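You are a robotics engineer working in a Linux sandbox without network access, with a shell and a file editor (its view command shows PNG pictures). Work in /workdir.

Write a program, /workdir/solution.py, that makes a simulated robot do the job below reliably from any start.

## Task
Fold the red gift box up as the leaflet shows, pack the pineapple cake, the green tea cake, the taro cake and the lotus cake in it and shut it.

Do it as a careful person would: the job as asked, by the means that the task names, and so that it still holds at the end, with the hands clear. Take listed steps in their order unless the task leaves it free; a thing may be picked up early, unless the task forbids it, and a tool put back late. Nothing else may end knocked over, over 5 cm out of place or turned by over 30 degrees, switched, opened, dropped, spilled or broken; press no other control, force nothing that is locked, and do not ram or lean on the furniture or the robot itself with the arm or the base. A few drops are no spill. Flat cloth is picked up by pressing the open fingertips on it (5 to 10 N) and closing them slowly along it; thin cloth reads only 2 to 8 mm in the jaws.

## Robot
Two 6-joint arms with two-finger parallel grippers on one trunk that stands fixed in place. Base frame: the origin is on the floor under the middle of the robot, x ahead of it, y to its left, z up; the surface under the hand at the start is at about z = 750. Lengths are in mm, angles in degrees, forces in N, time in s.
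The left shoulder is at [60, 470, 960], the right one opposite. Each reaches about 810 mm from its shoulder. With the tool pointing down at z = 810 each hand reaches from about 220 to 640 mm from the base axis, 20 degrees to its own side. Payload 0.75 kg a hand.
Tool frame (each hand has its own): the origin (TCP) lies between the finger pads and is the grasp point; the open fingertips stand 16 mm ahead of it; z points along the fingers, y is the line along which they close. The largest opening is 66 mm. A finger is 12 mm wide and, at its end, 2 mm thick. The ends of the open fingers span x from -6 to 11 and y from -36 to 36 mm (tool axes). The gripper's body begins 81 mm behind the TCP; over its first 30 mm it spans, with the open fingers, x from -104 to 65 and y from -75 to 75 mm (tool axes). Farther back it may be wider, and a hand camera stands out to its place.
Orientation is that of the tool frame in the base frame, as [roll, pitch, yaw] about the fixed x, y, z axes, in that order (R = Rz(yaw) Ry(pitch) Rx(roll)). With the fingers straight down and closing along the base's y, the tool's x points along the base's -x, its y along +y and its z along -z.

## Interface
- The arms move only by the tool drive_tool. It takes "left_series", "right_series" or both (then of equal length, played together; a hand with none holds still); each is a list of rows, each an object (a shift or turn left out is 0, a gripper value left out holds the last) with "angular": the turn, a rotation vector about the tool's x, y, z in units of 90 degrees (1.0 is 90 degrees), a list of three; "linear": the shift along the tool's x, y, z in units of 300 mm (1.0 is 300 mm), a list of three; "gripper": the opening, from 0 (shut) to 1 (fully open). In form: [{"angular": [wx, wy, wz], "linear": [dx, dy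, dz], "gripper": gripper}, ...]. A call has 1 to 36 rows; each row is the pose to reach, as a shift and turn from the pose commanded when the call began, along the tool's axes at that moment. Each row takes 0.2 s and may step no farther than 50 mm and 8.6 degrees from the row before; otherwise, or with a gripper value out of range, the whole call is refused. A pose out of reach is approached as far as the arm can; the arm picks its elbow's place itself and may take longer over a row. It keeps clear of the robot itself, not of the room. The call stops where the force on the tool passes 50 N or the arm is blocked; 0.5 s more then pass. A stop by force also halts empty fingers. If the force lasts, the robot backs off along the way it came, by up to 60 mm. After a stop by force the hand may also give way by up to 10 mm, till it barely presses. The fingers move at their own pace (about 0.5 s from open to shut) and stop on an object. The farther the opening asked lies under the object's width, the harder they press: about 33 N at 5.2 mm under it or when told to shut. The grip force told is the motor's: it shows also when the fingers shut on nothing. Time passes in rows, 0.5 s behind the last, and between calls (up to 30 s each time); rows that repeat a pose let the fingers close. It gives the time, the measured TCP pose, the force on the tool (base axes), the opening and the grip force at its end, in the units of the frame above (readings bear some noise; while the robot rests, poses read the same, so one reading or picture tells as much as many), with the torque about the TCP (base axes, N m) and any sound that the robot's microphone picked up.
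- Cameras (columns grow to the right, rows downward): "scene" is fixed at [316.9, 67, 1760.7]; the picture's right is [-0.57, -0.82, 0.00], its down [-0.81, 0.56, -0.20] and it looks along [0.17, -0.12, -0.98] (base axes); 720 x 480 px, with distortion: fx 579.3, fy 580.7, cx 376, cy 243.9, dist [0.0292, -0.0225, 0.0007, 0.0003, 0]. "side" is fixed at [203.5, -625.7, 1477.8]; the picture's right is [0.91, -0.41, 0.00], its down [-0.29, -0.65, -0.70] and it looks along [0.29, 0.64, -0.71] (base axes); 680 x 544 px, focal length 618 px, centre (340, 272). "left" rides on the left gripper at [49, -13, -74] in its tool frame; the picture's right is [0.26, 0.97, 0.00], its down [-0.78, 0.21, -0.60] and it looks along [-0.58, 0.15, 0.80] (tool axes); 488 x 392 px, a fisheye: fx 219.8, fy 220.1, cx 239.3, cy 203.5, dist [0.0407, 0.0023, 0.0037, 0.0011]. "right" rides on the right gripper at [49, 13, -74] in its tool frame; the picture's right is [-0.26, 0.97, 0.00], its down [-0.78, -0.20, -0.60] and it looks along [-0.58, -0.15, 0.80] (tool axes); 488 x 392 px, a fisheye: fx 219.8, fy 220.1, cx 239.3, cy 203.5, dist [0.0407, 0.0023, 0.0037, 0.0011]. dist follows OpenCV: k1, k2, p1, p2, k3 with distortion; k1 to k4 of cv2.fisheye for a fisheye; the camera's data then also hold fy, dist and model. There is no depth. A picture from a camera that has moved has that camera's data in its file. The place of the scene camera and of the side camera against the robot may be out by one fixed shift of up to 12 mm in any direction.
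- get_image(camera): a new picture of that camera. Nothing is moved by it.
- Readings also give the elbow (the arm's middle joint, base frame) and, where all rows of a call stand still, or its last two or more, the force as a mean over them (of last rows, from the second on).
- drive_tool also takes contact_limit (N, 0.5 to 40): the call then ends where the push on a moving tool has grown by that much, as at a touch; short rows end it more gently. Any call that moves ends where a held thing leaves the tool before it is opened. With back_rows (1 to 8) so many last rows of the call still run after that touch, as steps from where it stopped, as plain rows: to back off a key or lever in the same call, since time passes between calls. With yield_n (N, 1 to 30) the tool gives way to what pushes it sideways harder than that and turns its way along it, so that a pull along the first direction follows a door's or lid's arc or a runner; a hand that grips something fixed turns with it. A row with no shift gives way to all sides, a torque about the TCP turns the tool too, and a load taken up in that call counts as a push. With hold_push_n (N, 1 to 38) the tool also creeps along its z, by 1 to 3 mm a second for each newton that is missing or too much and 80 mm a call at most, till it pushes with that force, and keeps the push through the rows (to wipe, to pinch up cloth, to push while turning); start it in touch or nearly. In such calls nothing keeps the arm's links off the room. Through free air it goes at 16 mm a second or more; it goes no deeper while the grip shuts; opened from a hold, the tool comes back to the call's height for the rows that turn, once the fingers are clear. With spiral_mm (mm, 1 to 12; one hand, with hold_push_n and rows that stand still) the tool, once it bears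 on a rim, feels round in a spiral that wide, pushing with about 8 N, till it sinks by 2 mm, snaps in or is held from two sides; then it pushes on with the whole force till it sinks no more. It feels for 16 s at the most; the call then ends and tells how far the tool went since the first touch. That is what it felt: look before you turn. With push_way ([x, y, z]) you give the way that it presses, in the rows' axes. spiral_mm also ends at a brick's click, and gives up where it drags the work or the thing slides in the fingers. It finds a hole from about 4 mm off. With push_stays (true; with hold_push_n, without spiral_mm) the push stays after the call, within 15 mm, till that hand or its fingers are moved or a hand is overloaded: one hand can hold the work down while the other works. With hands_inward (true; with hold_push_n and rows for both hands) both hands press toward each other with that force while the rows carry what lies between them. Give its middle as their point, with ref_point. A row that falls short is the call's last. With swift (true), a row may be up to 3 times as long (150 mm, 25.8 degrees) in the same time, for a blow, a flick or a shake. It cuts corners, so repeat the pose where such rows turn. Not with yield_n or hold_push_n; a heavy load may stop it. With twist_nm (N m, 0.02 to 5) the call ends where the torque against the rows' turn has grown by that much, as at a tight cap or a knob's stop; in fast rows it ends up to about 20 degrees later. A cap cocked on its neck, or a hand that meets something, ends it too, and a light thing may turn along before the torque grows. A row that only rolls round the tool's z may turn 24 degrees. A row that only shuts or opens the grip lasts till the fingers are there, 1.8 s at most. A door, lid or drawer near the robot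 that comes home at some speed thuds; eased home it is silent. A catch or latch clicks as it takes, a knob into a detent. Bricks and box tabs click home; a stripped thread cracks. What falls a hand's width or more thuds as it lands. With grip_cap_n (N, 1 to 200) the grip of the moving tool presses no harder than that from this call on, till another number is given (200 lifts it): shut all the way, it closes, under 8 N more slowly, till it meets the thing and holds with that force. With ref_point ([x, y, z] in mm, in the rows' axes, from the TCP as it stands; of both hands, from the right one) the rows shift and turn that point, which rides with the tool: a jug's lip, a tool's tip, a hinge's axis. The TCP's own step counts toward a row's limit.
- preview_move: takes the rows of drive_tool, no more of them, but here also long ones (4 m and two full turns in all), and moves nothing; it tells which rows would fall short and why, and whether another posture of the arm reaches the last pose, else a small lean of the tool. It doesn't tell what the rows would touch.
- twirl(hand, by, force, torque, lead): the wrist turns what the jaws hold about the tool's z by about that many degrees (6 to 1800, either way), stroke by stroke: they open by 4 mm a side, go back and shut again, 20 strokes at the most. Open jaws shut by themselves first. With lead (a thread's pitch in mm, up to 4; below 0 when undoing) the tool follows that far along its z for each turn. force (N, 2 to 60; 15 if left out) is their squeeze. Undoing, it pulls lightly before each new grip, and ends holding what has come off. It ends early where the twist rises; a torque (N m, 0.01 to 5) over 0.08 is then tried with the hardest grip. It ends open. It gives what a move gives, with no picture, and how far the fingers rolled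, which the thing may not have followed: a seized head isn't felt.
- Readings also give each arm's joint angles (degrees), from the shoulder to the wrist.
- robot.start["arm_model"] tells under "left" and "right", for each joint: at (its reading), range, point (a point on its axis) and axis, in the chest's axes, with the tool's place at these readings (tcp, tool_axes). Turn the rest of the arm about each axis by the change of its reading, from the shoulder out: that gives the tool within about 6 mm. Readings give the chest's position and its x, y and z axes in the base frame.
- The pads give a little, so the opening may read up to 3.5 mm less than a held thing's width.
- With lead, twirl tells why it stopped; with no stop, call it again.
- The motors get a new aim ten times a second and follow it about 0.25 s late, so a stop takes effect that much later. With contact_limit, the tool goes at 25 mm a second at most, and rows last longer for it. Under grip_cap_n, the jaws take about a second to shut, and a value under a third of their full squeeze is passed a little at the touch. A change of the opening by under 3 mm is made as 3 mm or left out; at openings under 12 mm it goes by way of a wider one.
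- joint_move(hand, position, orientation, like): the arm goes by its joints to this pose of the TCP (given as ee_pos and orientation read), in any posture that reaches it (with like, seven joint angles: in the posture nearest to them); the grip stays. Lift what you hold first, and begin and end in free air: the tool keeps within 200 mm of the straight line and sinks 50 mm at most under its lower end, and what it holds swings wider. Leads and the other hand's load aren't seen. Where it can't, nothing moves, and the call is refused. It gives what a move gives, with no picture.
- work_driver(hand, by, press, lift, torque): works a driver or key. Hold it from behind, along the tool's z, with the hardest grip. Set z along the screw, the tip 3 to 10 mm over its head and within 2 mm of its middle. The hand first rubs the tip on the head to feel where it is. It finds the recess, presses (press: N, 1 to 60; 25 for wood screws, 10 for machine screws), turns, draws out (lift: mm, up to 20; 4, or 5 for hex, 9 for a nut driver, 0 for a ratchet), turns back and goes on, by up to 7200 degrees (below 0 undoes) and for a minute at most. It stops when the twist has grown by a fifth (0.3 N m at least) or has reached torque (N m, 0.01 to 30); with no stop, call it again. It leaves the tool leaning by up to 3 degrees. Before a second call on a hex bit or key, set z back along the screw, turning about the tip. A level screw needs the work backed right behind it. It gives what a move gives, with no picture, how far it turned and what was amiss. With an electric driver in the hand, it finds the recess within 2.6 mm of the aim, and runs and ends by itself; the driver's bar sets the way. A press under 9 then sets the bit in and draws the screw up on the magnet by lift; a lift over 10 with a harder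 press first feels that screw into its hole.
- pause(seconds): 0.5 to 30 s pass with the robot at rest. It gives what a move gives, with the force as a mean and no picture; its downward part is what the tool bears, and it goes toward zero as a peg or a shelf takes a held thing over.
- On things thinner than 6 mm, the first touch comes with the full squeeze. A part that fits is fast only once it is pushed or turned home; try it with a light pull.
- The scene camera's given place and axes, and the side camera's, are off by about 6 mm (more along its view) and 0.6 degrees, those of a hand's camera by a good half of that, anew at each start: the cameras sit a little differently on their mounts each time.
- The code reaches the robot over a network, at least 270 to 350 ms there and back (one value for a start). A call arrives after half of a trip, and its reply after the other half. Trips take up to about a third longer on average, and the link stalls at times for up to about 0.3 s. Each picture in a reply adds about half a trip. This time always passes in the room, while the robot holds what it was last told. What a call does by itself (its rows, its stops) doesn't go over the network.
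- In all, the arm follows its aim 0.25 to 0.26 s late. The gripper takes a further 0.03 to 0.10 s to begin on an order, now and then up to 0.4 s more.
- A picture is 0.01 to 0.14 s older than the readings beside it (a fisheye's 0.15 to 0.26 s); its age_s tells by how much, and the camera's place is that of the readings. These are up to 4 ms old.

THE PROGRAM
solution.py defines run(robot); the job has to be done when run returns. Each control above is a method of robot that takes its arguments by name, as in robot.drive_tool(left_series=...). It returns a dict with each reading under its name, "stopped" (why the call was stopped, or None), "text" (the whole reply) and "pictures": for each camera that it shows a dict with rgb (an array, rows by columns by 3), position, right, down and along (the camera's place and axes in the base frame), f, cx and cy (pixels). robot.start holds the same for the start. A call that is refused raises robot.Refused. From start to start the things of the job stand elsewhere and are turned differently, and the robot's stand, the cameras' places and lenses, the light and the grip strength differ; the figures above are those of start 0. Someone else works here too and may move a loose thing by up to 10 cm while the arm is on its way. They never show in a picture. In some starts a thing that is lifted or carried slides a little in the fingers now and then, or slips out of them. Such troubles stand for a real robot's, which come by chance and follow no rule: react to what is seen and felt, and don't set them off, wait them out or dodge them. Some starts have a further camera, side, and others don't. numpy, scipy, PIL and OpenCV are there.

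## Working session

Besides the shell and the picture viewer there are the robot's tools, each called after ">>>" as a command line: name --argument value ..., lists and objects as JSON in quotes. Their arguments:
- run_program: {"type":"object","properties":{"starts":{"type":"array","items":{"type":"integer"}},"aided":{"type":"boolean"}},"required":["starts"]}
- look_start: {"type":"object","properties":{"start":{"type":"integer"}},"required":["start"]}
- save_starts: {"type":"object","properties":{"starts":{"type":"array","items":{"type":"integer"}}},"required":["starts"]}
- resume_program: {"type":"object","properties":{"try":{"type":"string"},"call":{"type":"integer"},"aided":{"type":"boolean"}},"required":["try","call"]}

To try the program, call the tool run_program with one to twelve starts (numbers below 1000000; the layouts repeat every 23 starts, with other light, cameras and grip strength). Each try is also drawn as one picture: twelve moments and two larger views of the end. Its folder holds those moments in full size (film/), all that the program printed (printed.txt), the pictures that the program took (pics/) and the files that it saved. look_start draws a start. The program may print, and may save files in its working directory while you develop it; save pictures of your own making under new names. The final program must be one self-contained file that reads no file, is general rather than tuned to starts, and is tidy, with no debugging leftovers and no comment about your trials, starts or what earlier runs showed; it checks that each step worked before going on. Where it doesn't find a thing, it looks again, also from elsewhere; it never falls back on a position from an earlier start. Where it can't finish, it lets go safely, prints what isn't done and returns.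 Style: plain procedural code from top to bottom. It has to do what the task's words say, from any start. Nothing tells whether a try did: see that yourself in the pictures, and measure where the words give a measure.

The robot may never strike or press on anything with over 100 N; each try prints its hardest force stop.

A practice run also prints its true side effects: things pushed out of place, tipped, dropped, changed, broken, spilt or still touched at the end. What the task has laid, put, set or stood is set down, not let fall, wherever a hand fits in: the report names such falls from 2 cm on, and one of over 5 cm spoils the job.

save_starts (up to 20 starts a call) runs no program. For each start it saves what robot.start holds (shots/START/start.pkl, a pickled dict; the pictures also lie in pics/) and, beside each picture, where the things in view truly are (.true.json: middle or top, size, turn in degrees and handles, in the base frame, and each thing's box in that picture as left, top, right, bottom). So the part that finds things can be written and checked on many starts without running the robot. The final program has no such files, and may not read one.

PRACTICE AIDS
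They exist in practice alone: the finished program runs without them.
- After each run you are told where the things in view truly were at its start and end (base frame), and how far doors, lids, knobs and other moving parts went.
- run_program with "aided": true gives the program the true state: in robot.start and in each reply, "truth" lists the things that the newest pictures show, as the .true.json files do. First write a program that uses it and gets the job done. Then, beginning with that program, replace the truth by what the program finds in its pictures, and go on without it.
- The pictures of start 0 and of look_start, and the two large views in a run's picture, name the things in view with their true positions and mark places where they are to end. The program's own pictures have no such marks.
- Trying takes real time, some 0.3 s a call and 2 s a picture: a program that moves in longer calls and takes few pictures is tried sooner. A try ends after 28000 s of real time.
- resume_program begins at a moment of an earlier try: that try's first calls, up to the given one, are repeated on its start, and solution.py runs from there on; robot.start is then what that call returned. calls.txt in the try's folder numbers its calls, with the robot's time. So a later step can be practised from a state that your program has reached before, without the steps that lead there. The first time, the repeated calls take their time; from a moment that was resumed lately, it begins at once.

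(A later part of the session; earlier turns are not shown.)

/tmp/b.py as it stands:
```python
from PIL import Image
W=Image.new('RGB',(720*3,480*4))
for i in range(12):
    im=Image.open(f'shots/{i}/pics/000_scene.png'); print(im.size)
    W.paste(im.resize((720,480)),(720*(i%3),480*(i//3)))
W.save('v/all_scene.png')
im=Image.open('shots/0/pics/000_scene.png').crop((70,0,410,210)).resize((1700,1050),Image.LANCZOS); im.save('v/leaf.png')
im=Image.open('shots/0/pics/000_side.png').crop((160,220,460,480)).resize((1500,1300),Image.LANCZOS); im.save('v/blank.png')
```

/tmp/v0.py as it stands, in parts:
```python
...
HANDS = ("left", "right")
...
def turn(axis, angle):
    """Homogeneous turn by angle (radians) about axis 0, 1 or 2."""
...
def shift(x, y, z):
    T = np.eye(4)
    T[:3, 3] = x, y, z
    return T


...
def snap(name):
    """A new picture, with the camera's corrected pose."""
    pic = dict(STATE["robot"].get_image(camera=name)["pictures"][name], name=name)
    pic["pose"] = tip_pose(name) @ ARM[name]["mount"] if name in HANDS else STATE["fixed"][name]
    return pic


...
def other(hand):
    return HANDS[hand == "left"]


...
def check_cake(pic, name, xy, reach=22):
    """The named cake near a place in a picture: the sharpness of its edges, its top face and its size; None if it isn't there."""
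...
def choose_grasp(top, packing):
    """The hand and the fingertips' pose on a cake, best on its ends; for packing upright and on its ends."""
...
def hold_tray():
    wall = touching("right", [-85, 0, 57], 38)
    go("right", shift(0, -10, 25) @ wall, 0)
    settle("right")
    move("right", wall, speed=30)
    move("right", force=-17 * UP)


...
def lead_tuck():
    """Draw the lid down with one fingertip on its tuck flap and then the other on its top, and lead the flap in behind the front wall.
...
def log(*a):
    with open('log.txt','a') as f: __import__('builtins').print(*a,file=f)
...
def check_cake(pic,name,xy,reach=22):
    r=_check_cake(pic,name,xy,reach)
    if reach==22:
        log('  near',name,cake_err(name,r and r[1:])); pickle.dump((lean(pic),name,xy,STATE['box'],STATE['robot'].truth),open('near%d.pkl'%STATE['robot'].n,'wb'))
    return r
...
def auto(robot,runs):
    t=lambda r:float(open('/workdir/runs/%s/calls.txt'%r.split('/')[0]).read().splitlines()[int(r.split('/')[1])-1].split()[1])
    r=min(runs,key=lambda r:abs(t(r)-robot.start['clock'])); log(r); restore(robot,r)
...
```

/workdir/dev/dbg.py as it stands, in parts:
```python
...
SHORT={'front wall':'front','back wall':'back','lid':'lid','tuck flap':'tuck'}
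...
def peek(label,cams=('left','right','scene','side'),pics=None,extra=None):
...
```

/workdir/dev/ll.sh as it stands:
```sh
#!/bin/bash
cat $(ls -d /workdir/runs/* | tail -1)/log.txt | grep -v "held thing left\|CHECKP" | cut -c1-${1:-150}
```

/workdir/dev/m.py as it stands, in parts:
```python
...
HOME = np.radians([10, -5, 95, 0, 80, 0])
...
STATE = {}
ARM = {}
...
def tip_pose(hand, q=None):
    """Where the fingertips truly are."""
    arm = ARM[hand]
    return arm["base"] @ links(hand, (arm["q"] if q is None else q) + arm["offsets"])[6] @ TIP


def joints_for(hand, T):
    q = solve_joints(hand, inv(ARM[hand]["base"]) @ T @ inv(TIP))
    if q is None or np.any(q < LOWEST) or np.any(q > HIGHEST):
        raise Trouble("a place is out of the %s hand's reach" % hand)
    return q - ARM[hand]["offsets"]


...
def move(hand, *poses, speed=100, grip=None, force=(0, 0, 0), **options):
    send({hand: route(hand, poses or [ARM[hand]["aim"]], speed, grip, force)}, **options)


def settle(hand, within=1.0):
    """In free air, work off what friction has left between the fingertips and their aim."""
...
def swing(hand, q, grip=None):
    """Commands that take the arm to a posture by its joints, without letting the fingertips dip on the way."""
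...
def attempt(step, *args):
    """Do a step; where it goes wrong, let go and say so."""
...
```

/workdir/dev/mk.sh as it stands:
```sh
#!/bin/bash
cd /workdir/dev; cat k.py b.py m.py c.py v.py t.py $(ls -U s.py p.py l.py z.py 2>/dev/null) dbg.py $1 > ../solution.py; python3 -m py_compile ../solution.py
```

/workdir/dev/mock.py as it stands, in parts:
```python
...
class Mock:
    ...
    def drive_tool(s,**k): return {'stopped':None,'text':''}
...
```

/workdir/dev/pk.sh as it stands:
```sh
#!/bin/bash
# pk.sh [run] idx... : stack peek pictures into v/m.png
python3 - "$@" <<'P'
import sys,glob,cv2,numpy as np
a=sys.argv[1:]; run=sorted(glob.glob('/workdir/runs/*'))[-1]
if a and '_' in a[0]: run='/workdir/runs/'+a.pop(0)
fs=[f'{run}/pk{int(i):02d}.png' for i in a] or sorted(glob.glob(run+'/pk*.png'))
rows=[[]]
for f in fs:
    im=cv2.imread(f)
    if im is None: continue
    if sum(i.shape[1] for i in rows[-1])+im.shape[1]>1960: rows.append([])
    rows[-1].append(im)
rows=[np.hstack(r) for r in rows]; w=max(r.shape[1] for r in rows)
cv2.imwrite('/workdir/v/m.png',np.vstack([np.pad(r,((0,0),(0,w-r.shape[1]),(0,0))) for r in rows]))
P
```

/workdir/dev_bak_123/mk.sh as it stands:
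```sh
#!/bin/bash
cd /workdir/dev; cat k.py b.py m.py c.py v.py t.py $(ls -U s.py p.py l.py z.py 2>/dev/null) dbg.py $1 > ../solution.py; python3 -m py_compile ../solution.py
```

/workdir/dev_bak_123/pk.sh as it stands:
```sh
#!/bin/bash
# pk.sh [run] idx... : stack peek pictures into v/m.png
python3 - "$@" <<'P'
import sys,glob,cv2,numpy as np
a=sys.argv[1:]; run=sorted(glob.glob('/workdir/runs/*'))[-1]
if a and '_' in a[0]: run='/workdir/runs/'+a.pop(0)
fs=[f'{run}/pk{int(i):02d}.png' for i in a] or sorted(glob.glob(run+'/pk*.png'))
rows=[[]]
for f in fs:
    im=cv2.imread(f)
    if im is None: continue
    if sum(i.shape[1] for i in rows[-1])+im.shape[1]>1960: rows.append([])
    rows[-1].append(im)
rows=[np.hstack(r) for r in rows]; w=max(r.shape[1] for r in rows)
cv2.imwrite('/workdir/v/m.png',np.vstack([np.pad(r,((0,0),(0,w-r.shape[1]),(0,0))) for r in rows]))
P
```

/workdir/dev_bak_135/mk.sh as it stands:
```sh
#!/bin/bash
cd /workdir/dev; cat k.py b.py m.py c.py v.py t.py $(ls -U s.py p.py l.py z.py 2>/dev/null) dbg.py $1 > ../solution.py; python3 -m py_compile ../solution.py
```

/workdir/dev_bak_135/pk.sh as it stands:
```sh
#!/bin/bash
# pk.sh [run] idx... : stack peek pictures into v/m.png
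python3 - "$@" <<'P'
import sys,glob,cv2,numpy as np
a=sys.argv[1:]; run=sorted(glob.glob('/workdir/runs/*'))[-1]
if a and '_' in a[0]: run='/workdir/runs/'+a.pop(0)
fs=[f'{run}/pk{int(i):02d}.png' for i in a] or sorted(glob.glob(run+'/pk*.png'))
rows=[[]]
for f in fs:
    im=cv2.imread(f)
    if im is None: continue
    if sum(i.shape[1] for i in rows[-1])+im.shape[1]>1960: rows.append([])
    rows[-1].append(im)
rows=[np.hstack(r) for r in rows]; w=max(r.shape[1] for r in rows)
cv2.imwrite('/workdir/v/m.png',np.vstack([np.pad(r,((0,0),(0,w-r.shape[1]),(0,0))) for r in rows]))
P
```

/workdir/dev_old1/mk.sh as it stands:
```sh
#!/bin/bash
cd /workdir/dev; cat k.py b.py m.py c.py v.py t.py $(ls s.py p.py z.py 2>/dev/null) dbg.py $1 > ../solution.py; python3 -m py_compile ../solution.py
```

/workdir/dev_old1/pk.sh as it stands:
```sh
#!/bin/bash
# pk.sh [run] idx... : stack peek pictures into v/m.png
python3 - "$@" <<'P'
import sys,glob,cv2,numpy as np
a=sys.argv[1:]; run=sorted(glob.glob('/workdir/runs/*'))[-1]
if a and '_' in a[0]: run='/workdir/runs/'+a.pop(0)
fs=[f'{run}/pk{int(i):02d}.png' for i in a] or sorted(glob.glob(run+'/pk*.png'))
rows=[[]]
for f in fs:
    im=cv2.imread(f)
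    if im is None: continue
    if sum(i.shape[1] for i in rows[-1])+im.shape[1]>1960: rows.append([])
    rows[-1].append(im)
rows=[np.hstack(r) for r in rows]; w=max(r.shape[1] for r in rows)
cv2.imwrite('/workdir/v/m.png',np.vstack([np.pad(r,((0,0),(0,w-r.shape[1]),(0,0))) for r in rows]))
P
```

```bash
cd /workdir/dev; cat > e58.py <<'E'
_s2=send
G=[]
def send(c,**o):
    try: _s2(c,**o)
    finally:
        r=STATE['reply']
        for h in c:
            if ARM[h]['grip']<5: G.append('%d:%.1f/%.1f%s%s'%(STATE['robot'].n,r[h+'_grip_width'],r[h+'_finger_force'],'C'*('crack' in r['text']),'S'*bool(r['stopped'])))
def main(robot):
    auto(robot,['168_start1041/394'])
    for name,(u,v) in zip(['taro','lotus','pineapple','green tea'],((-30, -17), (-30, 25), (30, -17), (30, 25))):
        attempt(pack,name,u,v); log(*G); G.clear()
E
./mk.sh e58.py && echo built; grep -B8 crack ../runs/146_start1028/log.txt | grep -v "^look\|^#" | cut -c1-120
```

```text
built
found (4s, 8 pics) l[ 661. -176.] err [2.  5.1] 1 
>> 461 pack lotus
  near lotus [ 662. -175.] err [2.9 6.3] 1 
  near lotus [ 399. -335.] err [3.9 4.3] 1 
>> 506 pack pineapple
  near pineapple [519. 367.] err [-3.2  5.4] 0 
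   ! 519 heard: crack
```

>>> resume_program --try "168_start1041" --call 394 --aided true

```text
start 1041: the program ran to its end; ended at 944 s after 84 calls; force stops 0; side effects: cake pineapple broken; cake lotus broken; picture: runs/169_start1041/film.png
truly, at the start (base frame, mm): red gift box middle [400.0, -163.0, 755.0], turned -56.0 degrees; pineapple cake middle [513.0, 206.0, 764.0], turned 11.0 degrees; red gift box inside top [403.0, -161.0, 756.0], turned -56.0 degrees; green tea cake middle [588.0, 127.0, 764.0], turned -1.0 degrees; taro cake middle [369.0, -386.0, 764.0], turned -53.0 degrees; lotus cake middle [606.0, -351.0, 764.0], turned 29.0 degrees; red gift box left inner wall middle [302.0, -19.0, 755.0], turned to 0.0 degrees (shut 90.0, open 0.0); red gift box left wall top middle [318.0, -43.0, 755.0], turned to 0.0 degrees (shut 90.0, open 0.0); red gift box left back ear middle [404.0, -29.0, 755.0], turned to 0.0 degrees (shut 90.0, open 0.0); red gift box left outer wall middle [335.0, -68.0, 755.0], turned to -0.0 degrees (shut 90.0, open 0.0); red gift box left lid wing middle [479.0, 6.0, 755.0], turned to 0.0 degrees (shut 90.0, open 0.0); red gift box front wall middle [333.0, -208.0, 755.0], turned to 0.0 degrees (shut 90.0, open 0.0); red gift box left front ear middle [273.0, -118.0, 755.0], turned to -0.0 degrees (shut 90.0, open 0.0); red gift box right front ear middle [395.0, -297.0, 755.0], turned to -0.0 degrees (shut 90.0, open 0.0); red gift box right outer wall middle [464.0, -258.0, 755.0], turned to -0.0 degrees (shut 90.0, open 0.0); red gift box back wall middle [466.0, -118.0, 755.0], turned to -0.0 degrees (shut 90.0, open 0.0)
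truly, at the end (base frame, mm): red gift box middle [401.0, 7.0, 755.0], turned 91.0 degrees; pineapple cake middle [417.0, 41.0, 767.0], turned 92.0 degrees; red gift box inside top [397.0, 7.0, 756.0], turned 91.0 degrees; green tea cake middle [378.0, 38.0, 767.0], turned 92.0 degrees; taro cake middle [419.0, -24.0, 767.0], turned -89.0 degrees; lotus cake middle [607.0, -351.0, 764.0], turned 29.0 degrees; red gift box right wall top middle [399.0, 92.0, 808.0], turned to 93.6 degrees (shut 90.0, open 0.0); red gift box right lid wing middle [308.0, 101.0, 846.0], turned to 1.0 degrees (shut 90.0, open 0.0); red gift box right outer wall middle [399.0, 96.0, 782.0], turned to 89.5 degrees (shut 90.0, open 0.0); red gift box right inner wall middle [399.0, 88.0, 782.0], turned to 85.6 degrees (shut 90.0, open 0.0); red gift box right front ear middle [430.0, 93.0, 780.0], turned to 89.5 degrees (shut 90.0, open 0.0); red gift box lid middle [310.0, 5.0, 845.0], turned to -45.4 degrees (shut 90.0, open 0.0); red gift box back wall middle [347.0, 6.0, 782.0], turned to 90.5 degrees (shut 90.0, open 0.0); red gift box front wall middle [455.0, 8.0, 781.0], turned to 89.4 degrees (shut 90.0, open 0.0); red gift box tuck flap middle [257.0, 4.0, 898.0], turned to -0.5 degrees (shut 90.0, open 0.0); red gift box left wall top middle [403.0, -78.0, 808.0], turned to 93.6 degrees (shut 90.0, open 0.0)
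truly, parts that move: red gift box left inner wall turns from 90 (shut) to 0 (open) degrees: 0 at the start, -0.1 to 116.3 on the way, 85.6 at the end; red gift box left wall top turns from 90 (shut) to 0 (open) degrees: 0 at the start, -2.8 to 95.1 on the way, 93.6 at the end; red gift box left back ear turns from 90 (shut) to 0 (open) degrees: 0 at the start, -32.8 to 163.2 on the way, 89.5 at the end; red gift box left outer wall turns from 90 (shut) to 0 (open) degrees: -0 at the start, -0 to 90.5 on the way, 89.5 at the end; red gift box left lid wing turns from 90 (shut) to 0 (open) degrees: 0 at the start, 0 to 5 on the way, 1 at the end; red gift box front wall turns from 90 (shut) to 0 (open) degrees: 0 at the start, 0 to 149.6 on the way, 89.4 at the end; red gift box left front ear turns from 90 (shut) to 0 (open) degrees: -0 at the start, -35 to 154.4 on the way, 89.5 at the end; red gift box right front ear turns from 90 (shut) to 0 (open) degrees: -0 at the start, -35 to 154.6 on the way, 89.5 at the end
```

```bash
cd /workdir/dev; ./ll.sh
```

```text
168_start1041/394
>> 394 pack taro
  near taro [ 341. -439.] err [ 4.2 -2.1] 0 
406:51.8/3.6 407:51.8/3.4 409:51.8/3.5 410:51.8/2.9 411:51.8/3.5 412:51.8/3.4 413:51.8/3.1 414:51.8/3.3 415:51.8/2.5
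>> 418 pack lotus
  near lotus [ 611. -354.] err [ 4.6 -2.6] 0 
   ! 430 heard: crack
TROUBLE the lotus cake isn't in the fingers ['pack:1511', 'pick:1465']
#0 trouble: bear-=90 fear-=90 front=89 inner-=85 outer-=90 top+=94 top-=95 | box 400 7 755 91 t0
429:49.2/7.3 430:45.5/3.6C 436:46.2/2.5 437:46.2/2.2
>> 442 pack pineapple
  near pineapple [341. 335.] err [ 6.1 -0.3] -1 
447:48.2/3.4 448:48.2/3.4 450:48.2/3.4 451:48.2/3.4 452:48.2/3.4 453:48.2/3.3 454:48.2/3.4 455:48.2/3.3
>> 458 pack green tea
  near green tea [457. 338.] err [4.4 0.6] -1 
466:52.1/3.7 467:52.1/3.5 469:52.1/3.7 470:52.1/4.2 471:52.1/4.0 472:52.1/3.5 473:52.1/3.9 474:52.1/4.0 475:52.1/3.9
```

```bash
cd /workdir/dev; for f in e46 e47 e48 e49 e50; do echo "== $f"; cat $f.py; done; cut -c1-600 ../runs/15[12]_*/log.txt | grep "green tea 1\|lotus 1"; for r in 147 148 149; do echo "== $r"; cut -c1-260 ../runs/${r}_*/log.txt | grep -v "^look\|^#" | head -14; done
```

```text
== e46
_ts=tip_side
def tip_side(h,n,g,a,p):
    _ts(h,n,g,a,p)
    if a in(14,13,23): where(h,'tip %d'%a); peek('tip',('left','right'))
_s1=send
def send(c,**o):
    _s1(c,**o)
    f=traceback.extract_stack()[-2].name
    if f=='roll_side': where('left');where('right'); peek('roll',('left','right'))
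    if o.get('grip_cap_n') in (14,10,6,4): where('left');where('right'); peek('press',('left','right'))
def main(robot):
    auto(robot,RUNS)
    attempt(fold_side,'left','+')
RUNS= ['116_start1003/275']
== e47
def press_fold(hand, n, grasp):
    def rep(s): where('left',s);where('right'); peek(s,('left','right'))
    press = pose(axes([-0.79 * SIDE[hand], 0.43, -0.43], -UP), [82 * SIDE[hand], -37, 67]) @ shift(0, 0, 10)
    presser, path = other(hand), way_round(hand, grasp, press)
    slide_box(hand, grasp, path)
    tip_side(hand, n, grasp, 13, 6)
    T = STATE["box"] @ press
    aside = shift(0, 60 * SIDE[presser], 10) @ T @ shift(0, 0, -25)
    go(presser, aside, 0)
    move(presser, shift(0, 0, 10) @ T)
    settle(presser)
    STATE['x']=(grasp,T,aside,path); checkpoint('%d'%STATE['robot'].n); log('ck',STATE['robot'].n)
    move(presser, T, speed=25, force=-15 * UP)
    move(presser, T, speed=25, force=-38 * UP); rep('38 full')
    tip_side(hand, n, grasp, 13, 22); rep('push22')
    tip_side(hand, n, grasp, 21, 22); rep('tip21')
    move(presser, T, speed=25, force=-45 * UP); rep('45')
    move(hand, force=-22 * UP, grip_cap_n=10); rep('cap10')
def main(robot):
    auto(robot,RUNS); STATE['heard']=[]
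    square_walls('left','+'); roll_side('left','+')
    grasp = inv(STATE["box"]) @ ARM['left']["aim"]
    grasp[::2, 3] = 85, (tip_pose('left') - STATE["box"])[2, 3]
    tip_side('left','+',grasp,14,15); tip_side('left','+',grasp,0,0); step_back('right'); press_fold('left','+',grasp)
RUNS= ['116_start1003/275']
== e48
def main(robot):
    auto(robot,RUNS); place_blank()
RUNS=['133_start1018/109']
== e49
def main(robot):
    h='left' if robot.start['left_ee_pos'][2]<robot.start['right_ee_pos'][2] else 'right'
    def g(w,n=2,**o): return robot.drive_tool(**{h+'_series':[{'gripper':w/66}]*n},**o)
    def s(r): return '%.1f/%.0f%s%s'%(r[h+'_grip_width'],r[h+'_finger_force'],'C'*('crack' in r['text']),'S'*bool(r['stopped']))
    for cap,w in VARS:
        out=[]
        for i in range(8):
            r=g(66); t=r['clock']; a=g(w,grip_cap_n=cap); b=g(w,5); c=g(w,15)
            out.append(s(a)+" "+s(b)[4:]+" "+s(c))
        log(cap,w,'%.1fs'%(a['clock']-t),' | '.join(out))
VARS=[(2,52),(2,52),(2,52),(1.5,52),(3,52),(2,51),(2,51)]
def checkpoint(n): pass
== e50
def main(robot):
    auto(robot,RUNS)
    for name,(cap,ws) in zip(('pineapple','green tea','taro','lotus'),VARS):
        top,size=STATE['cakes'][name]; h,grasp=choose_grasp(top,False)
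        send({h: swing(h, joints_for(h, top@grasp@shift(0,0,-80)), 66), other(h): swing(other(h), HOME)}); settle(h,2)
        fit=check_cake(snap(h),name,top[:2,3]); seen=fit[1]@turn(2,np.pi*(fit[1][:2,0]@top[:2,0]<0))
        move(h,seen@grasp@shift(0,0,-28)); settle(h); move(h,seen@grasp@shift(0,0,-4),speed=40); settle(h)
        def g(ws,**o): return robot.drive_tool(**{h+'_series':[{'gripper':w/66} for w in ws]},**o)
        def s(r): return '%.1f/%.0f%s%s'%(r[h+'_grip_width'],r[h+'_finger_force'],'C'*('crack' in r['text']),'S'*bool(r['stopped']))
        out=[]
        for i in range(30):
            r=g([66,66]); a=g(ws,grip_cap_n=cap); c=robot.drive_tool(**{h+'_series':[{'linear':[0,0,-z/300]} for z in ((5,15,25,25,25,25,25,25,15,8,4,2,0) if i>24 else [0]*5)]})
            out.append(s(a)+('>'+s(c) if abs(a[h+'_grip_width']-c[h+'_grip_width'])>.25 or s(c)[-1] in 'CS' else ''))
            if 'C' in out[-1]: break
        log(name,abs(grasp[0,1]).round(),cap,ws,'%.1fs'%(a['clock']-r['clock']),len(out),' '.join(out))
        g([66,66]); move(h,seen@grasp@shift(0,0,-80))
RUNS=['146_start1028/395']
VARS=[(200,[62,62,59,59,56,56,56,53,53,53]),(200,[61,61,58,58,55,55,55,52,53.4,53.4,53.4]),(200,[60,60,57,57,54,54,54,51,52.4,52.4,52.4]),(200,[61,61,58,58,55,55,55,52,52,52])]
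green tea 1.0 1.5 [60, 60, 57, 57, 54, 54, 51, 51] 2.7s 40 52.4/4 53.4/1 53.4/1 53.4/2 53.4/1 53.4/1 53.4/1 53.4/1 53.4/1 53.5/1 52.6/3 52.6/3 52.5/3 52.5/4 52.5/2 53.1/1 53.4/1 53.4/1 53.4/2 53.4/1 53.4/1 53.5/1 53.5/1 53.4/1 53.4/1 53.4/1 53.4/1 53.4/1 53.5/0 53.4/2 53.4/1 53.4/2 53.4/2 53.4/2 53.4/1 53.5/1 53.4/1 53.4/1 52.8/3 52.6/3
lotus 1.0 1.5 [0, 0] 3.0s 4 52.9/1 52.0/3 52.0/3 47.9/8C>42.0/4
green tea 1.0 1.5 [60, 60, 57, 57, 54, 54, 51, 51] 2.7s 3 53.4/1 53.4/1 51.1/0CS>51.6/1
lotus 1.0 1.5 [60, 60, 57, 57, 54, 54, 51, 51] 2.5s 36 51.6/2 50.7/0 49.8/0 51.9/0 49.0/0 49.0/0 50.2/0 49.0/0>51.9/0 49.0/0>52.0/0 50.1/0 49.0/0 49.0/0>52.0/0 49.0/0>52.0/0 50.1/0 49.9/0 49.9/0 49.0/0>52.0/0 49.9/0 50.1/0 49.9/0 49.9/0 49.9/0 49.0/0 49.9/0 49.9/0 49.9/0 49.0/0 49.9/0 49.9/0 49.9/0 49.2/0 49.9/0 49.0/0>52.0/0 49.9/0 49.2/0 50.2/0
== 147
start 1080.9 49.6 0.1 [521.9, 361.7, 782.7] [-0.9, -0.8, 0.4] []
pause 1082.2 45.4 10.7 [521.9, 361.7, 782.7] [1.5, -0.7, 1.1] ['heard: crack']
pause 1083.6 45.3 3.3 [521.9, 361.7, 782.7] [-0.9, 0.2, 1.4] []
pause 1085.0 45.3 3.7 [521.9, 361.7, 782.7] [0.3, 0.6, 0.7] []
pause 1086.3 45.3 3.5 [521.9, 361.7, 782.7] [0.5, -0.2, 1.2] []
== 148
4 50 2.3s 52.0/3 52.0/2 52.0/3 | 51.8/3 51.8/3 51.8/4 | 51.9/3 51.9/3 51.9/2 | 51.9/3 51.9/2 51.9/3 | 51.4/3 51.4/4 51.4/3 | 51.4/4 51.4/4 51.4/4 | 51.8/2 51.8/3 51.8/3 | 51.4/3 51.4/3 51.4/4
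1.5 50 1.9s 51.8/3 51.8/3 51.8/3 | 50.5/5 50.2/4 50.2/4 | 51.4/2 51.4/1 51.4/2 | 51.1/2 51.1/2 51.1/2 | 51.4/2 51.4/2 51.4/2 | 51.4/2 51.4/2 51.4/2 | 51.4/2 51.4/1 51.4/1 | 51.1/2 51.1/2 51.1/2
4 49 2.1s 49.2/1CS 49.4/2 49.4/2 | 48.8/2S 48.8/2 48.8/2 | 48.6/2 48.6/3 48.6/3 | 48.6/3 48.6/2 48.6/3 | 50.7/0 50.7/0 50.5/0 | 48.6/0 48.6/0 48.6/0 | 47.9/0 47.9/0 47.9/0 | 49.8/0 49.8/0 49.8/0
1.5 49 2.1s 47.9/0 47.9/0 47.9/0 | 47.9/0 47.9/0 47.9/0 | 48.0/0 48.0/0 48.0/0 | 48.0/0 48.0/0 48.0/0 | 48.1/0 48.1/0 48.1/0 | 48.0/0 48.0/0 48.0/0 | 48.1/0 48.1/0 48.1/0 | 48.0/0 48.0/0 48.0/0
1.5 47 2.3s 45.0/0 48.0/0 45.0/0 | 45.0/0 48.0/0 48.0/0 | 48.1/0 45.1/0 45.1/0 | 47.5/1 45.1/0 48.1/0 | 45.1/0 45.1/0 45.0/0 | 45.1/0 46.2/0 47.2/0 | 45.0/0 48.0/0 45.0/0 | 46.9/0 46.9/0 46.9/0
1 0 2.9s 44.2/1 44.2/0 44.2/1 | 43.0/3 43.0/3 43.0/3 | 43.0/3 43.0/4 43.0/3 | 43.0/3 43.0/3 43.0/3 | 43.0/3 43.0/3 43.0/3 | 44.2/1 44.2/0 44.2/1 | 43.0/3 43.0/3 43.0/3 | 43.0/3 43.0/4 43.0/3
1.5 0 2.9s 43.0/4 43.0/4 43.0/3 | 43.0/4 43.0/3 43.0/3 | 43.0/3 43.0/3 43.0/3 | 43.0/3 43.0/3 43.0/3 | 43.0/4 43.0/3 43.0/3 | 42.4/3 42.4/4 42.4/4 | 42.8/3 42.8/3 42.8/3 | 42.8/3 42.8/3 42.8/3
3 0 2.8s 42.8/4 42.8/3 42.8/3 | 42.8/4 42.8/3 42.8/3 | 42.8/3 42.8/3 42.8/3 | 42.8/3 42.8/3 42.8/4 | 42.8/3 42.8/4 42.8/4 | 42.8/2 42.8/3 42.8/3 | 43.0/3 43.0/2 43.0/3 | 43.0/2 43.0/2 43.0/2
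4.5 0 2.7s 42.1/4 42.1/4 42.1/4 | 41.7/5 41.7/5 41.7/5 | 42.1/4 42.1/3 42.1/3 | 41.7/3 41.7/4 41.7/4 | 41.9/4 41.9/4 41.9/4 | 41.4/4 41.4/4 41.4/4 | 41.1/5 41.1/5 41.1/5 | 41.1/5 41.1/4 41.1/5
== 149
4 51 2.3s 52.0/3 52.0/2 52.0/3 | 51.8/3 51.8/3 51.8/4 | 51.9/3 51.9/3 51.9/2 | 51.9/3 51.9/2 51.9/3 | 51.4/3 51.4/4 51.4/3 | 51.4/4 51.4/4 51.4/4 | 51.8/2 51.8/3 51.8/3 | 51.4/3 51.4/3 51.4/4
5 51 1.9s 50.5/8 51.4/0CS 51.4/0 | 51.0/0 51.0/0 51.0/0 | 51.0/0 51.0/0 51.0/0 | 51.9/0 51.9/0 51.9/0 | 51.3/0 51.3/0 51.3/0 | 51.1/0 51.1/0 51.1/0 | 51.0/0 51.0/0 51.0/0 | 51.1/0 51.1/0 51.1/0
3 51 2.1s 51.0/0 51.0/0 51.0/0 | 51.0/0 51.0/0 51.0/0 | 51.0/0 51.0/0 51.0/0 | 51.1/0 51.1/0 51.1/0 | 51.1/0 51.1/0 51.1/0 | 51.0/0 51.0/0 51.0/0 | 51.0/0 51.0/0 51.0/0 | 51.0/0 51.0/0 51.0/0
```

```bash
cd /workdir/dev; cat > e59.py <<'E'
def main(robot):
    auto(robot,RUNS)
    for name,(start,cap) in zip(('pineapple','green tea','taro','lotus'),VARS):
        top,size=STATE['cakes'][name]; h,grasp=choose_grasp(top,False)
        send({h: swing(h, joints_for(h, top@grasp@shift(0,0,-80)), 66), other(h): swing(other(h), HOME)}); settle(h,2)
        fit=check_cake(snap(h),name,top[:2,3]); seen=fit[1]@turn(2,np.pi*(fit[1][:2,0]@top[:2,0]<0))
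        move(h,seen@grasp@shift(0,0,-28),grip=50); move(h,grip=64 if start<64 else start); settle(h); move(h,seen@grasp,speed=40); settle(h)
        def g(ws,**o): return robot.drive_tool(**{h+'_series':[{'gripper':w/66} for w in ws]},**o)
        def s(r): return '%.1f/%.0f%s%s'%(r[h+'_grip_width']-50,r[h+'_finger_force'],'C'*('crack' in r['text']),'S'*bool(r['stopped']))
        out=[]; op=set(); ts=[]
        for i in range(30):
            r=g([start]*2,grip_cap_n=200); op.add(round(r[h+'_grip_width'])); a=g([0,0],grip_cap_n=cap); c=g([0]*8); ts.append(a['clock']-r['clock'])
            out.append(s(a)+('>'+s(c) if abs(a[h+'_grip_width']-c[h+'_grip_width'])>.25 or s(c)[-1] in 'CS' else ''))
            if 'C' in out[-1]: break
        log(name[0],abs(grasp[0,1]).round(),start,op,cap,'t%.1f/%.1f'%(np.median(ts),ts[-1]),'n',len(out),' '.join(out))
        g([66,66]); move(h,seen@grasp@shift(0,0,-80),grip=66)
RUNS=['168_start1041/54']
VARS=[(64,1.5),(58,1.5),(65,1),(64,1)]
E
./mk.sh e59.py && echo built
```

```text
built
```

>>> resume_program --try "168_start1041" --call 54

```text
start 1041: the program ran to its end; ended at 675 s after 293 calls; force stops 0; side effects: cake taro broken; cake lotus broken; picture: runs/170_start1041/film.png
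truly, at the start (base frame, mm): red gift box middle [400.0, -163.0, 755.0], turned -56.0 degrees; pineapple cake middle [513.0, 206.0, 764.0], turned 11.0 degrees; red gift box inside top [403.0, -161.0, 756.0], turned -56.0 degrees; green tea cake middle [588.0, 127.0, 764.0], turned -1.0 degrees; taro cake middle [369.0, -386.0, 764.0], turned -53.0 degrees; lotus cake middle [606.0, -351.0, 764.0], turned 29.0 degrees; red gift box left inner wall middle [302.0, -19.0, 755.0], turned to 0.0 degrees (shut 90.0, open 0.0); red gift box left wall top middle [318.0, -43.0, 755.0], turned to 0.0 degrees (shut 90.0, open 0.0); red gift box left back ear middle [404.0, -29.0, 755.0], turned to 0.0 degrees (shut 90.0, open 0.0); red gift box left outer wall middle [335.0, -68.0, 755.0], turned to -0.0 degrees (shut 90.0, open 0.0); red gift box left lid wing middle [479.0, 6.0, 755.0], turned to 0.0 degrees (shut 90.0, open 0.0); red gift box front wall middle [333.0, -208.0, 755.0], turned to 0.0 degrees (shut 90.0, open 0.0); red gift box left front ear middle [273.0, -118.0, 755.0], turned to -0.0 degrees (shut 90.0, open 0.0); red gift box right front ear middle [395.0, -297.0, 755.0], turned to -0.0 degrees (shut 90.0, open 0.0); red gift box right outer wall middle [464.0, -258.0, 755.0], turned to -0.0 degrees (shut 90.0, open 0.0); red gift box back wall middle [466.0, -118.0, 755.0], turned to -0.0 degrees (shut 90.0, open 0.0)
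truly, at the end (base frame, mm): red gift box middle [400.0, -163.0, 755.0], turned -56.0 degrees; pineapple cake middle [515.0, 206.0, 764.0], turned 11.0 degrees; red gift box inside top [403.0, -161.0, 756.0], turned -56.0 degrees; green tea cake middle [588.0, 126.0, 764.0], turned -1.0 degrees; taro cake middle [369.0, -385.0, 764.0], turned -52.0 degrees; lotus cake middle [608.0, -349.0, 764.0], turned 29.0 degrees; red gift box right inner wall middle [497.0, -307.0, 755.0], turned to 0.0 degrees (shut 90.0, open 0.0); red gift box right wall top middle [481.0, -283.0, 755.0], turned to 0.0 degrees (shut 90.0, open 0.0); red gift box right back ear middle [526.0, -209.0, 755.0], turned to 0.0 degrees (shut 90.0, open 0.0); red gift box right outer wall middle [464.0, -258.0, 755.0], turned to -0.0 degrees (shut 90.0, open 0.0); red gift box right lid wing middle [586.0, -153.0, 755.0], turned to 0.0 degrees (shut 90.0, open 0.0); red gift box right front ear middle [395.0, -297.0, 755.0], turned to -0.0 degrees (shut 90.0, open 0.0); leaflet middle [810.0, -169.0, 886.0], turned -95.0 degrees; red gift box back wall middle [466.0, -118.0, 755.0], turned to -0.0 degrees (shut 90.0, open 0.0); red gift box lid middle [532.0, -74.0, 755.0], turned to -0.0 degrees (shut 90.0, open 0.0); red gift box front wall middle [333.0, -208.0, 755.0], turned to 0.0 degrees (shut 90.0, open 0.0)
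truly, parts that move: red gift box left inner wall turns from 90 (shut) to 0 (open) degrees: 0 at the start, 0 to 0 on the way, 0 at the end; red gift box left wall top turns from 90 (shut) to 0 (open) degrees: 0 at the start, 0 to 0 on the way, 0 at the end; red gift box left back ear turns from 90 (shut) to 0 (open) degrees: 0 at the start, 0 to 0 on the way, 0 at the end; red gift box left outer wall turns from 90 (shut) to 0 (open) degrees: -0 at the start, -0 to -0 on the way, -0 at the end; red gift box left lid wing turns from 90 (shut) to 0 (open) degrees: 0 at the start, 0 to 0 on the way, 0 at the end; red gift box front wall turns from 90 (shut) to 0 (open) degrees: 0 at the start, 0 to 0 on the way, 0 at the end; red gift box left front ear turns from 90 (shut) to 0 (open) degrees: -0 at the start, -0 to -0 on the way, -0 at the end; red gift box right front ear turns from 90 (shut) to 0 (open) degrees: -0 at the start, -0 to -0 on the way, -0 at the end
```

```bash
cd /workdir/dev; cat ../runs/170*/log.txt | grep -v near
```

```text
168_start1041/54
p 1.0 64 {64, 63} 1.5 t2.0/1.8 n 30 2.1/4 2.1/3 2.5/2 2.1/2 2.1/3 2.1/3 2.1/3 2.5/2 2.1/3 2.8/2 2.5/2 2.8/1 1.8/4 2.5/2 1.8/3 1.8/4>2.1/3 2.5/1 2.1/2 2.8/2 2.5/2 2.8/2 2.5/2 2.8/2 2.5/3 2.8/2 2.5/2 2.8/1 2.5/2 3.1/1 2.5/2
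g 0.0 58 {57, 58} 1.5 t3.0/3.0 n 30 -18.6/4 -18.0/2 -18.3/2 -18.3/3 -18.3/4 -18.3/3 -18.6/3 -18.3/2 -19.0/4 -18.6/2 -18.3/1 -18.6/2 -18.6/3 -18.6/2 -18.6/2 -19.0/2 -18.6/1 -18.6/2 -18.3/1 -19.0/3 -18.6/2 -19.3/4 -19.0/1 -18.6/1 -19.6/4 -19.6/4 -19.6/4 -19.6/4 -19.3/2 -19.6/3
t 1.0 65 {65} 1 t2.0/2.5 n 6 3.1/1>3.5/1 2.8/2 3.1/0 2.8/2 2.1/2 -0.5/0>-3.5/3C
l 1.0 64 {64} 1 t2.0/1.8 n 15 2.1/3 2.1/3 2.1/3 2.1/3 2.1/3 2.1/3 2.1/3 2.1/4 2.5/2 0.2/9>0.5/3 1.5/0>1.8/1 1.2/1 1.5/1 1.5/0 -0.2/6>-2.8/4C
CHECKPOINT end call 100
```

```bash
cd /workdir/dev
cat >> dbg.py <<'E'
def lid_now(label,cams=('scene',)+HANDS):
    rb=STATE['robot']; rb.truth={}; pics=[snap(c) for c in cams]
    t={SHORT[k[13:]]:v['now'] for k,v in rb.truth.items() if 'now' in v}; B=STATE['box']; r=STATE['reply']
    c=[rb.truth.get('red gift box %s wall top'%s,{}).get('centre',[0])[0] for s in('right','left')]
    log('=',label,' '.join('%s=%.0f'%(k[:2],t[k]) for k in ('lid','tuck','front') if k in t),'x%d/%d'%tuple(c),*['%s F%s'%((tip_pose(h)-ARM[h]['aim'])[:3,3].round().astype(int),np.round(r[h+'_contact_force']).astype(int)) for h in HANDS],'w',r['left_grip_width'])
    return pics
E
cat > e60.py <<'E'
_s3=send
def send(c,**o):
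    if traceback.extract_stack()[-2].name!='lead_tuck': return _s3(c,**o)
    n=len(c['left']); cuts=[0,n-21,n-12,n-9,n-6,n-4,n]
    for a,b in zip(cuts,cuts[1:]):
        _s3({h:r[a:b] for h,r in c.items()},**o); p=lid_now('%d'%(b-n)); _l=log
        globals()['log']=lambda *a:0; peek('t',pics=p); globals()['log']=_l
def main(robot):
    auto(robot,['168_start1047/615','168_start1043/589','168_start1049/561'])
    hold_tray(); lid_now('held'); lead_tuck()
E
./mk.sh e60.py && echo built
```

```text
built
```

>>> resume_program --try "168_start1047" --call 615 --aided true

```text
start 1047: the program ran to its end; ended at 1299 s after 35 calls; force stops 0; side effects: gift box front is still touched; gift box lid is still touched; gift box flap is still touched; gift box left roll is still touched; picture: runs/171_start1047/film.png
truly, at the start (base frame, mm): red gift box middle [402.0, 71.0, 747.0], turned -165.0 degrees; pineapple cake middle [416.0, 259.0, 757.0], turned -19.0 degrees; red gift box inside top [403.0, 67.0, 749.0], turned -165.0 degrees; green tea cake middle [322.0, 255.0, 757.0], turned -136.0 degrees; taro cake middle [494.0, -397.0, 757.0], turned 37.0 degrees; lotus cake middle [283.0, -105.0, 757.0], turned 113.0 degrees; red gift box right lid wing middle [351.0, -109.0, 747.0], turned to 0.0 degrees (shut 90.0, open 0.0); red gift box front wall middle [381.0, 149.0, 747.0], turned to 0.0 degrees (shut 90.0, open 0.0); red gift box right back ear middle [318.0, -34.0, 747.0], turned to 0.0 degrees (shut 90.0, open 0.0); red gift box lid middle [444.0, -83.0, 747.0], turned to -0.0 degrees (shut 90.0, open 0.0); red gift box right front ear middle [276.0, 119.0, 747.0], turned to -0.0 degrees (shut 90.0, open 0.0); red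 gift box tuck flap middle [464.0, -155.0, 747.0], turned to -0.0 degrees (shut 90.0, open 0.0); red gift box left front ear middle [485.0, 176.0, 747.0], turned to -0.0 degrees (shut 90.0, open 0.0); red gift box back wall middle [423.0, -7.0, 747.0], turned to -0.0 degrees (shut 90.0, open 0.0); red gift box right outer wall middle [291.0, 41.0, 747.0], turned to -0.0 degrees (shut 90.0, open 0.0); red gift box right wall top middle [262.0, 33.0, 747.0], turned to 0.0 degrees (shut 90.0, open 0.0)
truly, at the end (base frame, mm): red gift box middle [428.0, 27.0, 747.0], turned 91.0 degrees; red gift box left wall top middle [430.0, -58.0, 800.0], turned to 92.7 degrees (shut 90.0, open 0.0); red gift box left lid wing middle [431.0, -51.0, 797.0], turned to 88.8 degrees (shut 90.0, open 0.0); red gift box left outer wall middle [430.0, -61.0, 774.0], turned to 90.5 degrees (shut 90.0, open 0.0); red gift box left inner wall middle [430.0, -54.0, 774.0], turned to 86.5 degrees (shut 90.0, open 0.0); red gift box lid middle [423.0, 27.0, 815.0], turned to 74.6 degrees (shut 90.0, open 0.0); red gift box tuck flap middle [476.0, 28.0, 807.0], turned to 99.0 degrees (shut 90.0, open 0.0); red gift box left front ear middle [461.0, -57.0, 773.0], turned to 90.0 degrees (shut 90.0, open 0.0); red gift box left back ear middle [399.0, -59.0, 773.0], turned to 90.0 degrees (shut 90.0, open 0.0); red gift box front wall middle [482.0, 28.0, 773.0], turned to 89.3 degrees (shut 90.0, open 0.0); red gift box back wall middle [374.0, 26.0, 774.0], turned to 89.0 degrees (shut 90.0, open 0.0); red gift box right lid wing middle [428.0, 104.0, 797.0], turned to 88.2 degrees (shut 90.0, open 0.0); red gift box right wall top middle [426.0, 112.0, 800.0], turned to 92.9 degrees (shut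 90.0, open 0.0); red gift box right inner wall middle [426.0, 108.0, 774.0], turned to 86.3 degrees (shut 90.0, open 0.0); red gift box right front ear middle [457.0, 113.0, 773.0], turned to 89.5 degrees (shut 90.0, open 0.0); red gift box right outer wall middle [426.0, 115.0, 774.0], turned to 89.5 degrees (shut 90.0, open 0.0)
truly, parts that move: red gift box right lid wing turns from 90 (shut) to 0 (open) degrees: 0 at the start, 0 to 96.8 on the way, 88.2 at the end; red gift box front wall turns from 90 (shut) to 0 (open) degrees: 0 at the start, 0 to 151.1 on the way, 89.3 at the end; red gift box right back ear turns from 90 (shut) to 0 (open) degrees: 0 at the start, -33.4 to 166.5 on the way, 89.5 at the end; red gift box lid turns from 90 (shut) to 0 (open) degrees: -0 at the start, -98.3 to 74.6 on the way, 74.6 at the end; red gift box right front ear turns from 90 (shut) to 0 (open) degrees: -0 at the start, -40.4 to 155.1 on the way, 89.5 at the end; red gift box tuck flap turns from 90 (shut) to 0 (open) degrees: -0 at the start, -1.5 to 103.9 on the way, 99 at the end; red gift box left front ear turns from 90 (shut) to 0 (open) degrees: -0 at the start, -40.4 to 152.8 on the way, 90 at the end; red gift box back wall turns from 90 (shut) to 0 (open) degrees: -0 at the start, -0 to 159.6 on the way, 89 at the end
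```

```bash
cd /workdir/dev; cat ../runs/171*/log.txt; grep -B3 ">> 615" ../runs/168_start1047/log.txt | cut -c1-250; ./pk.sh 171_start1047 0 2 3 5
```

```text
168_start1047/615
= held li=-28 tu=49 fr=90 x427/430 [0 1 1] F[ 5 -2 -3] [0 1 0] F[ 0  0 18] w 66.0
= -21 li=58 tu=78 fr=90 x427/430 [ 3  0 37] F[-5  6  2] [0 1 0] F[-6 -4 19] w 66.0
= -12 li=63 tu=100 fr=90 x426/430 [ 7  0 27] F[-4  6  3] [0 2 0] F[-6 -2 19] w 44.5
= -9 li=63 tu=101 fr=90 x426/430 [ 7  0 27] F[-4  6  3] [0 2 0] F[-5 -3 19] w 44.5
= -6 li=70 tu=101 fr=90 x426/430 [ 7  1 17] F[-4  7  3] [0 2 0] F[-6 -3 18] w 48.3
= -4 li=72 tu=104 fr=90 x426/430 [ 5  0 11] F[0 5 3] [0 2 0] F[-5 -2 18] w 51.7
= 0 li=75 tu=99 fr=89 x426/430 [2 1 2] F[ 9 -7  2] [0 2 0] F[-3 -4 18] w 64.6
CHECKPOINT end call 650
>> 594 work_tuck
look 0.52 (3s) box [429.1  27.4 745.7] 90.9 moved [ 0.  -0.1 -0. ] back=90 bear+=90 bear-=90 fear+=90 fear-=90 front=91 inner+=90 inner-=90 lid=-28 outer+=90 outer-=90 top+=90 top-=90 tuck=49 wing+=88 wing-=87
#23 look: tuck=49 | box 428 27 747 91 t0
>> 615 work_lid
```

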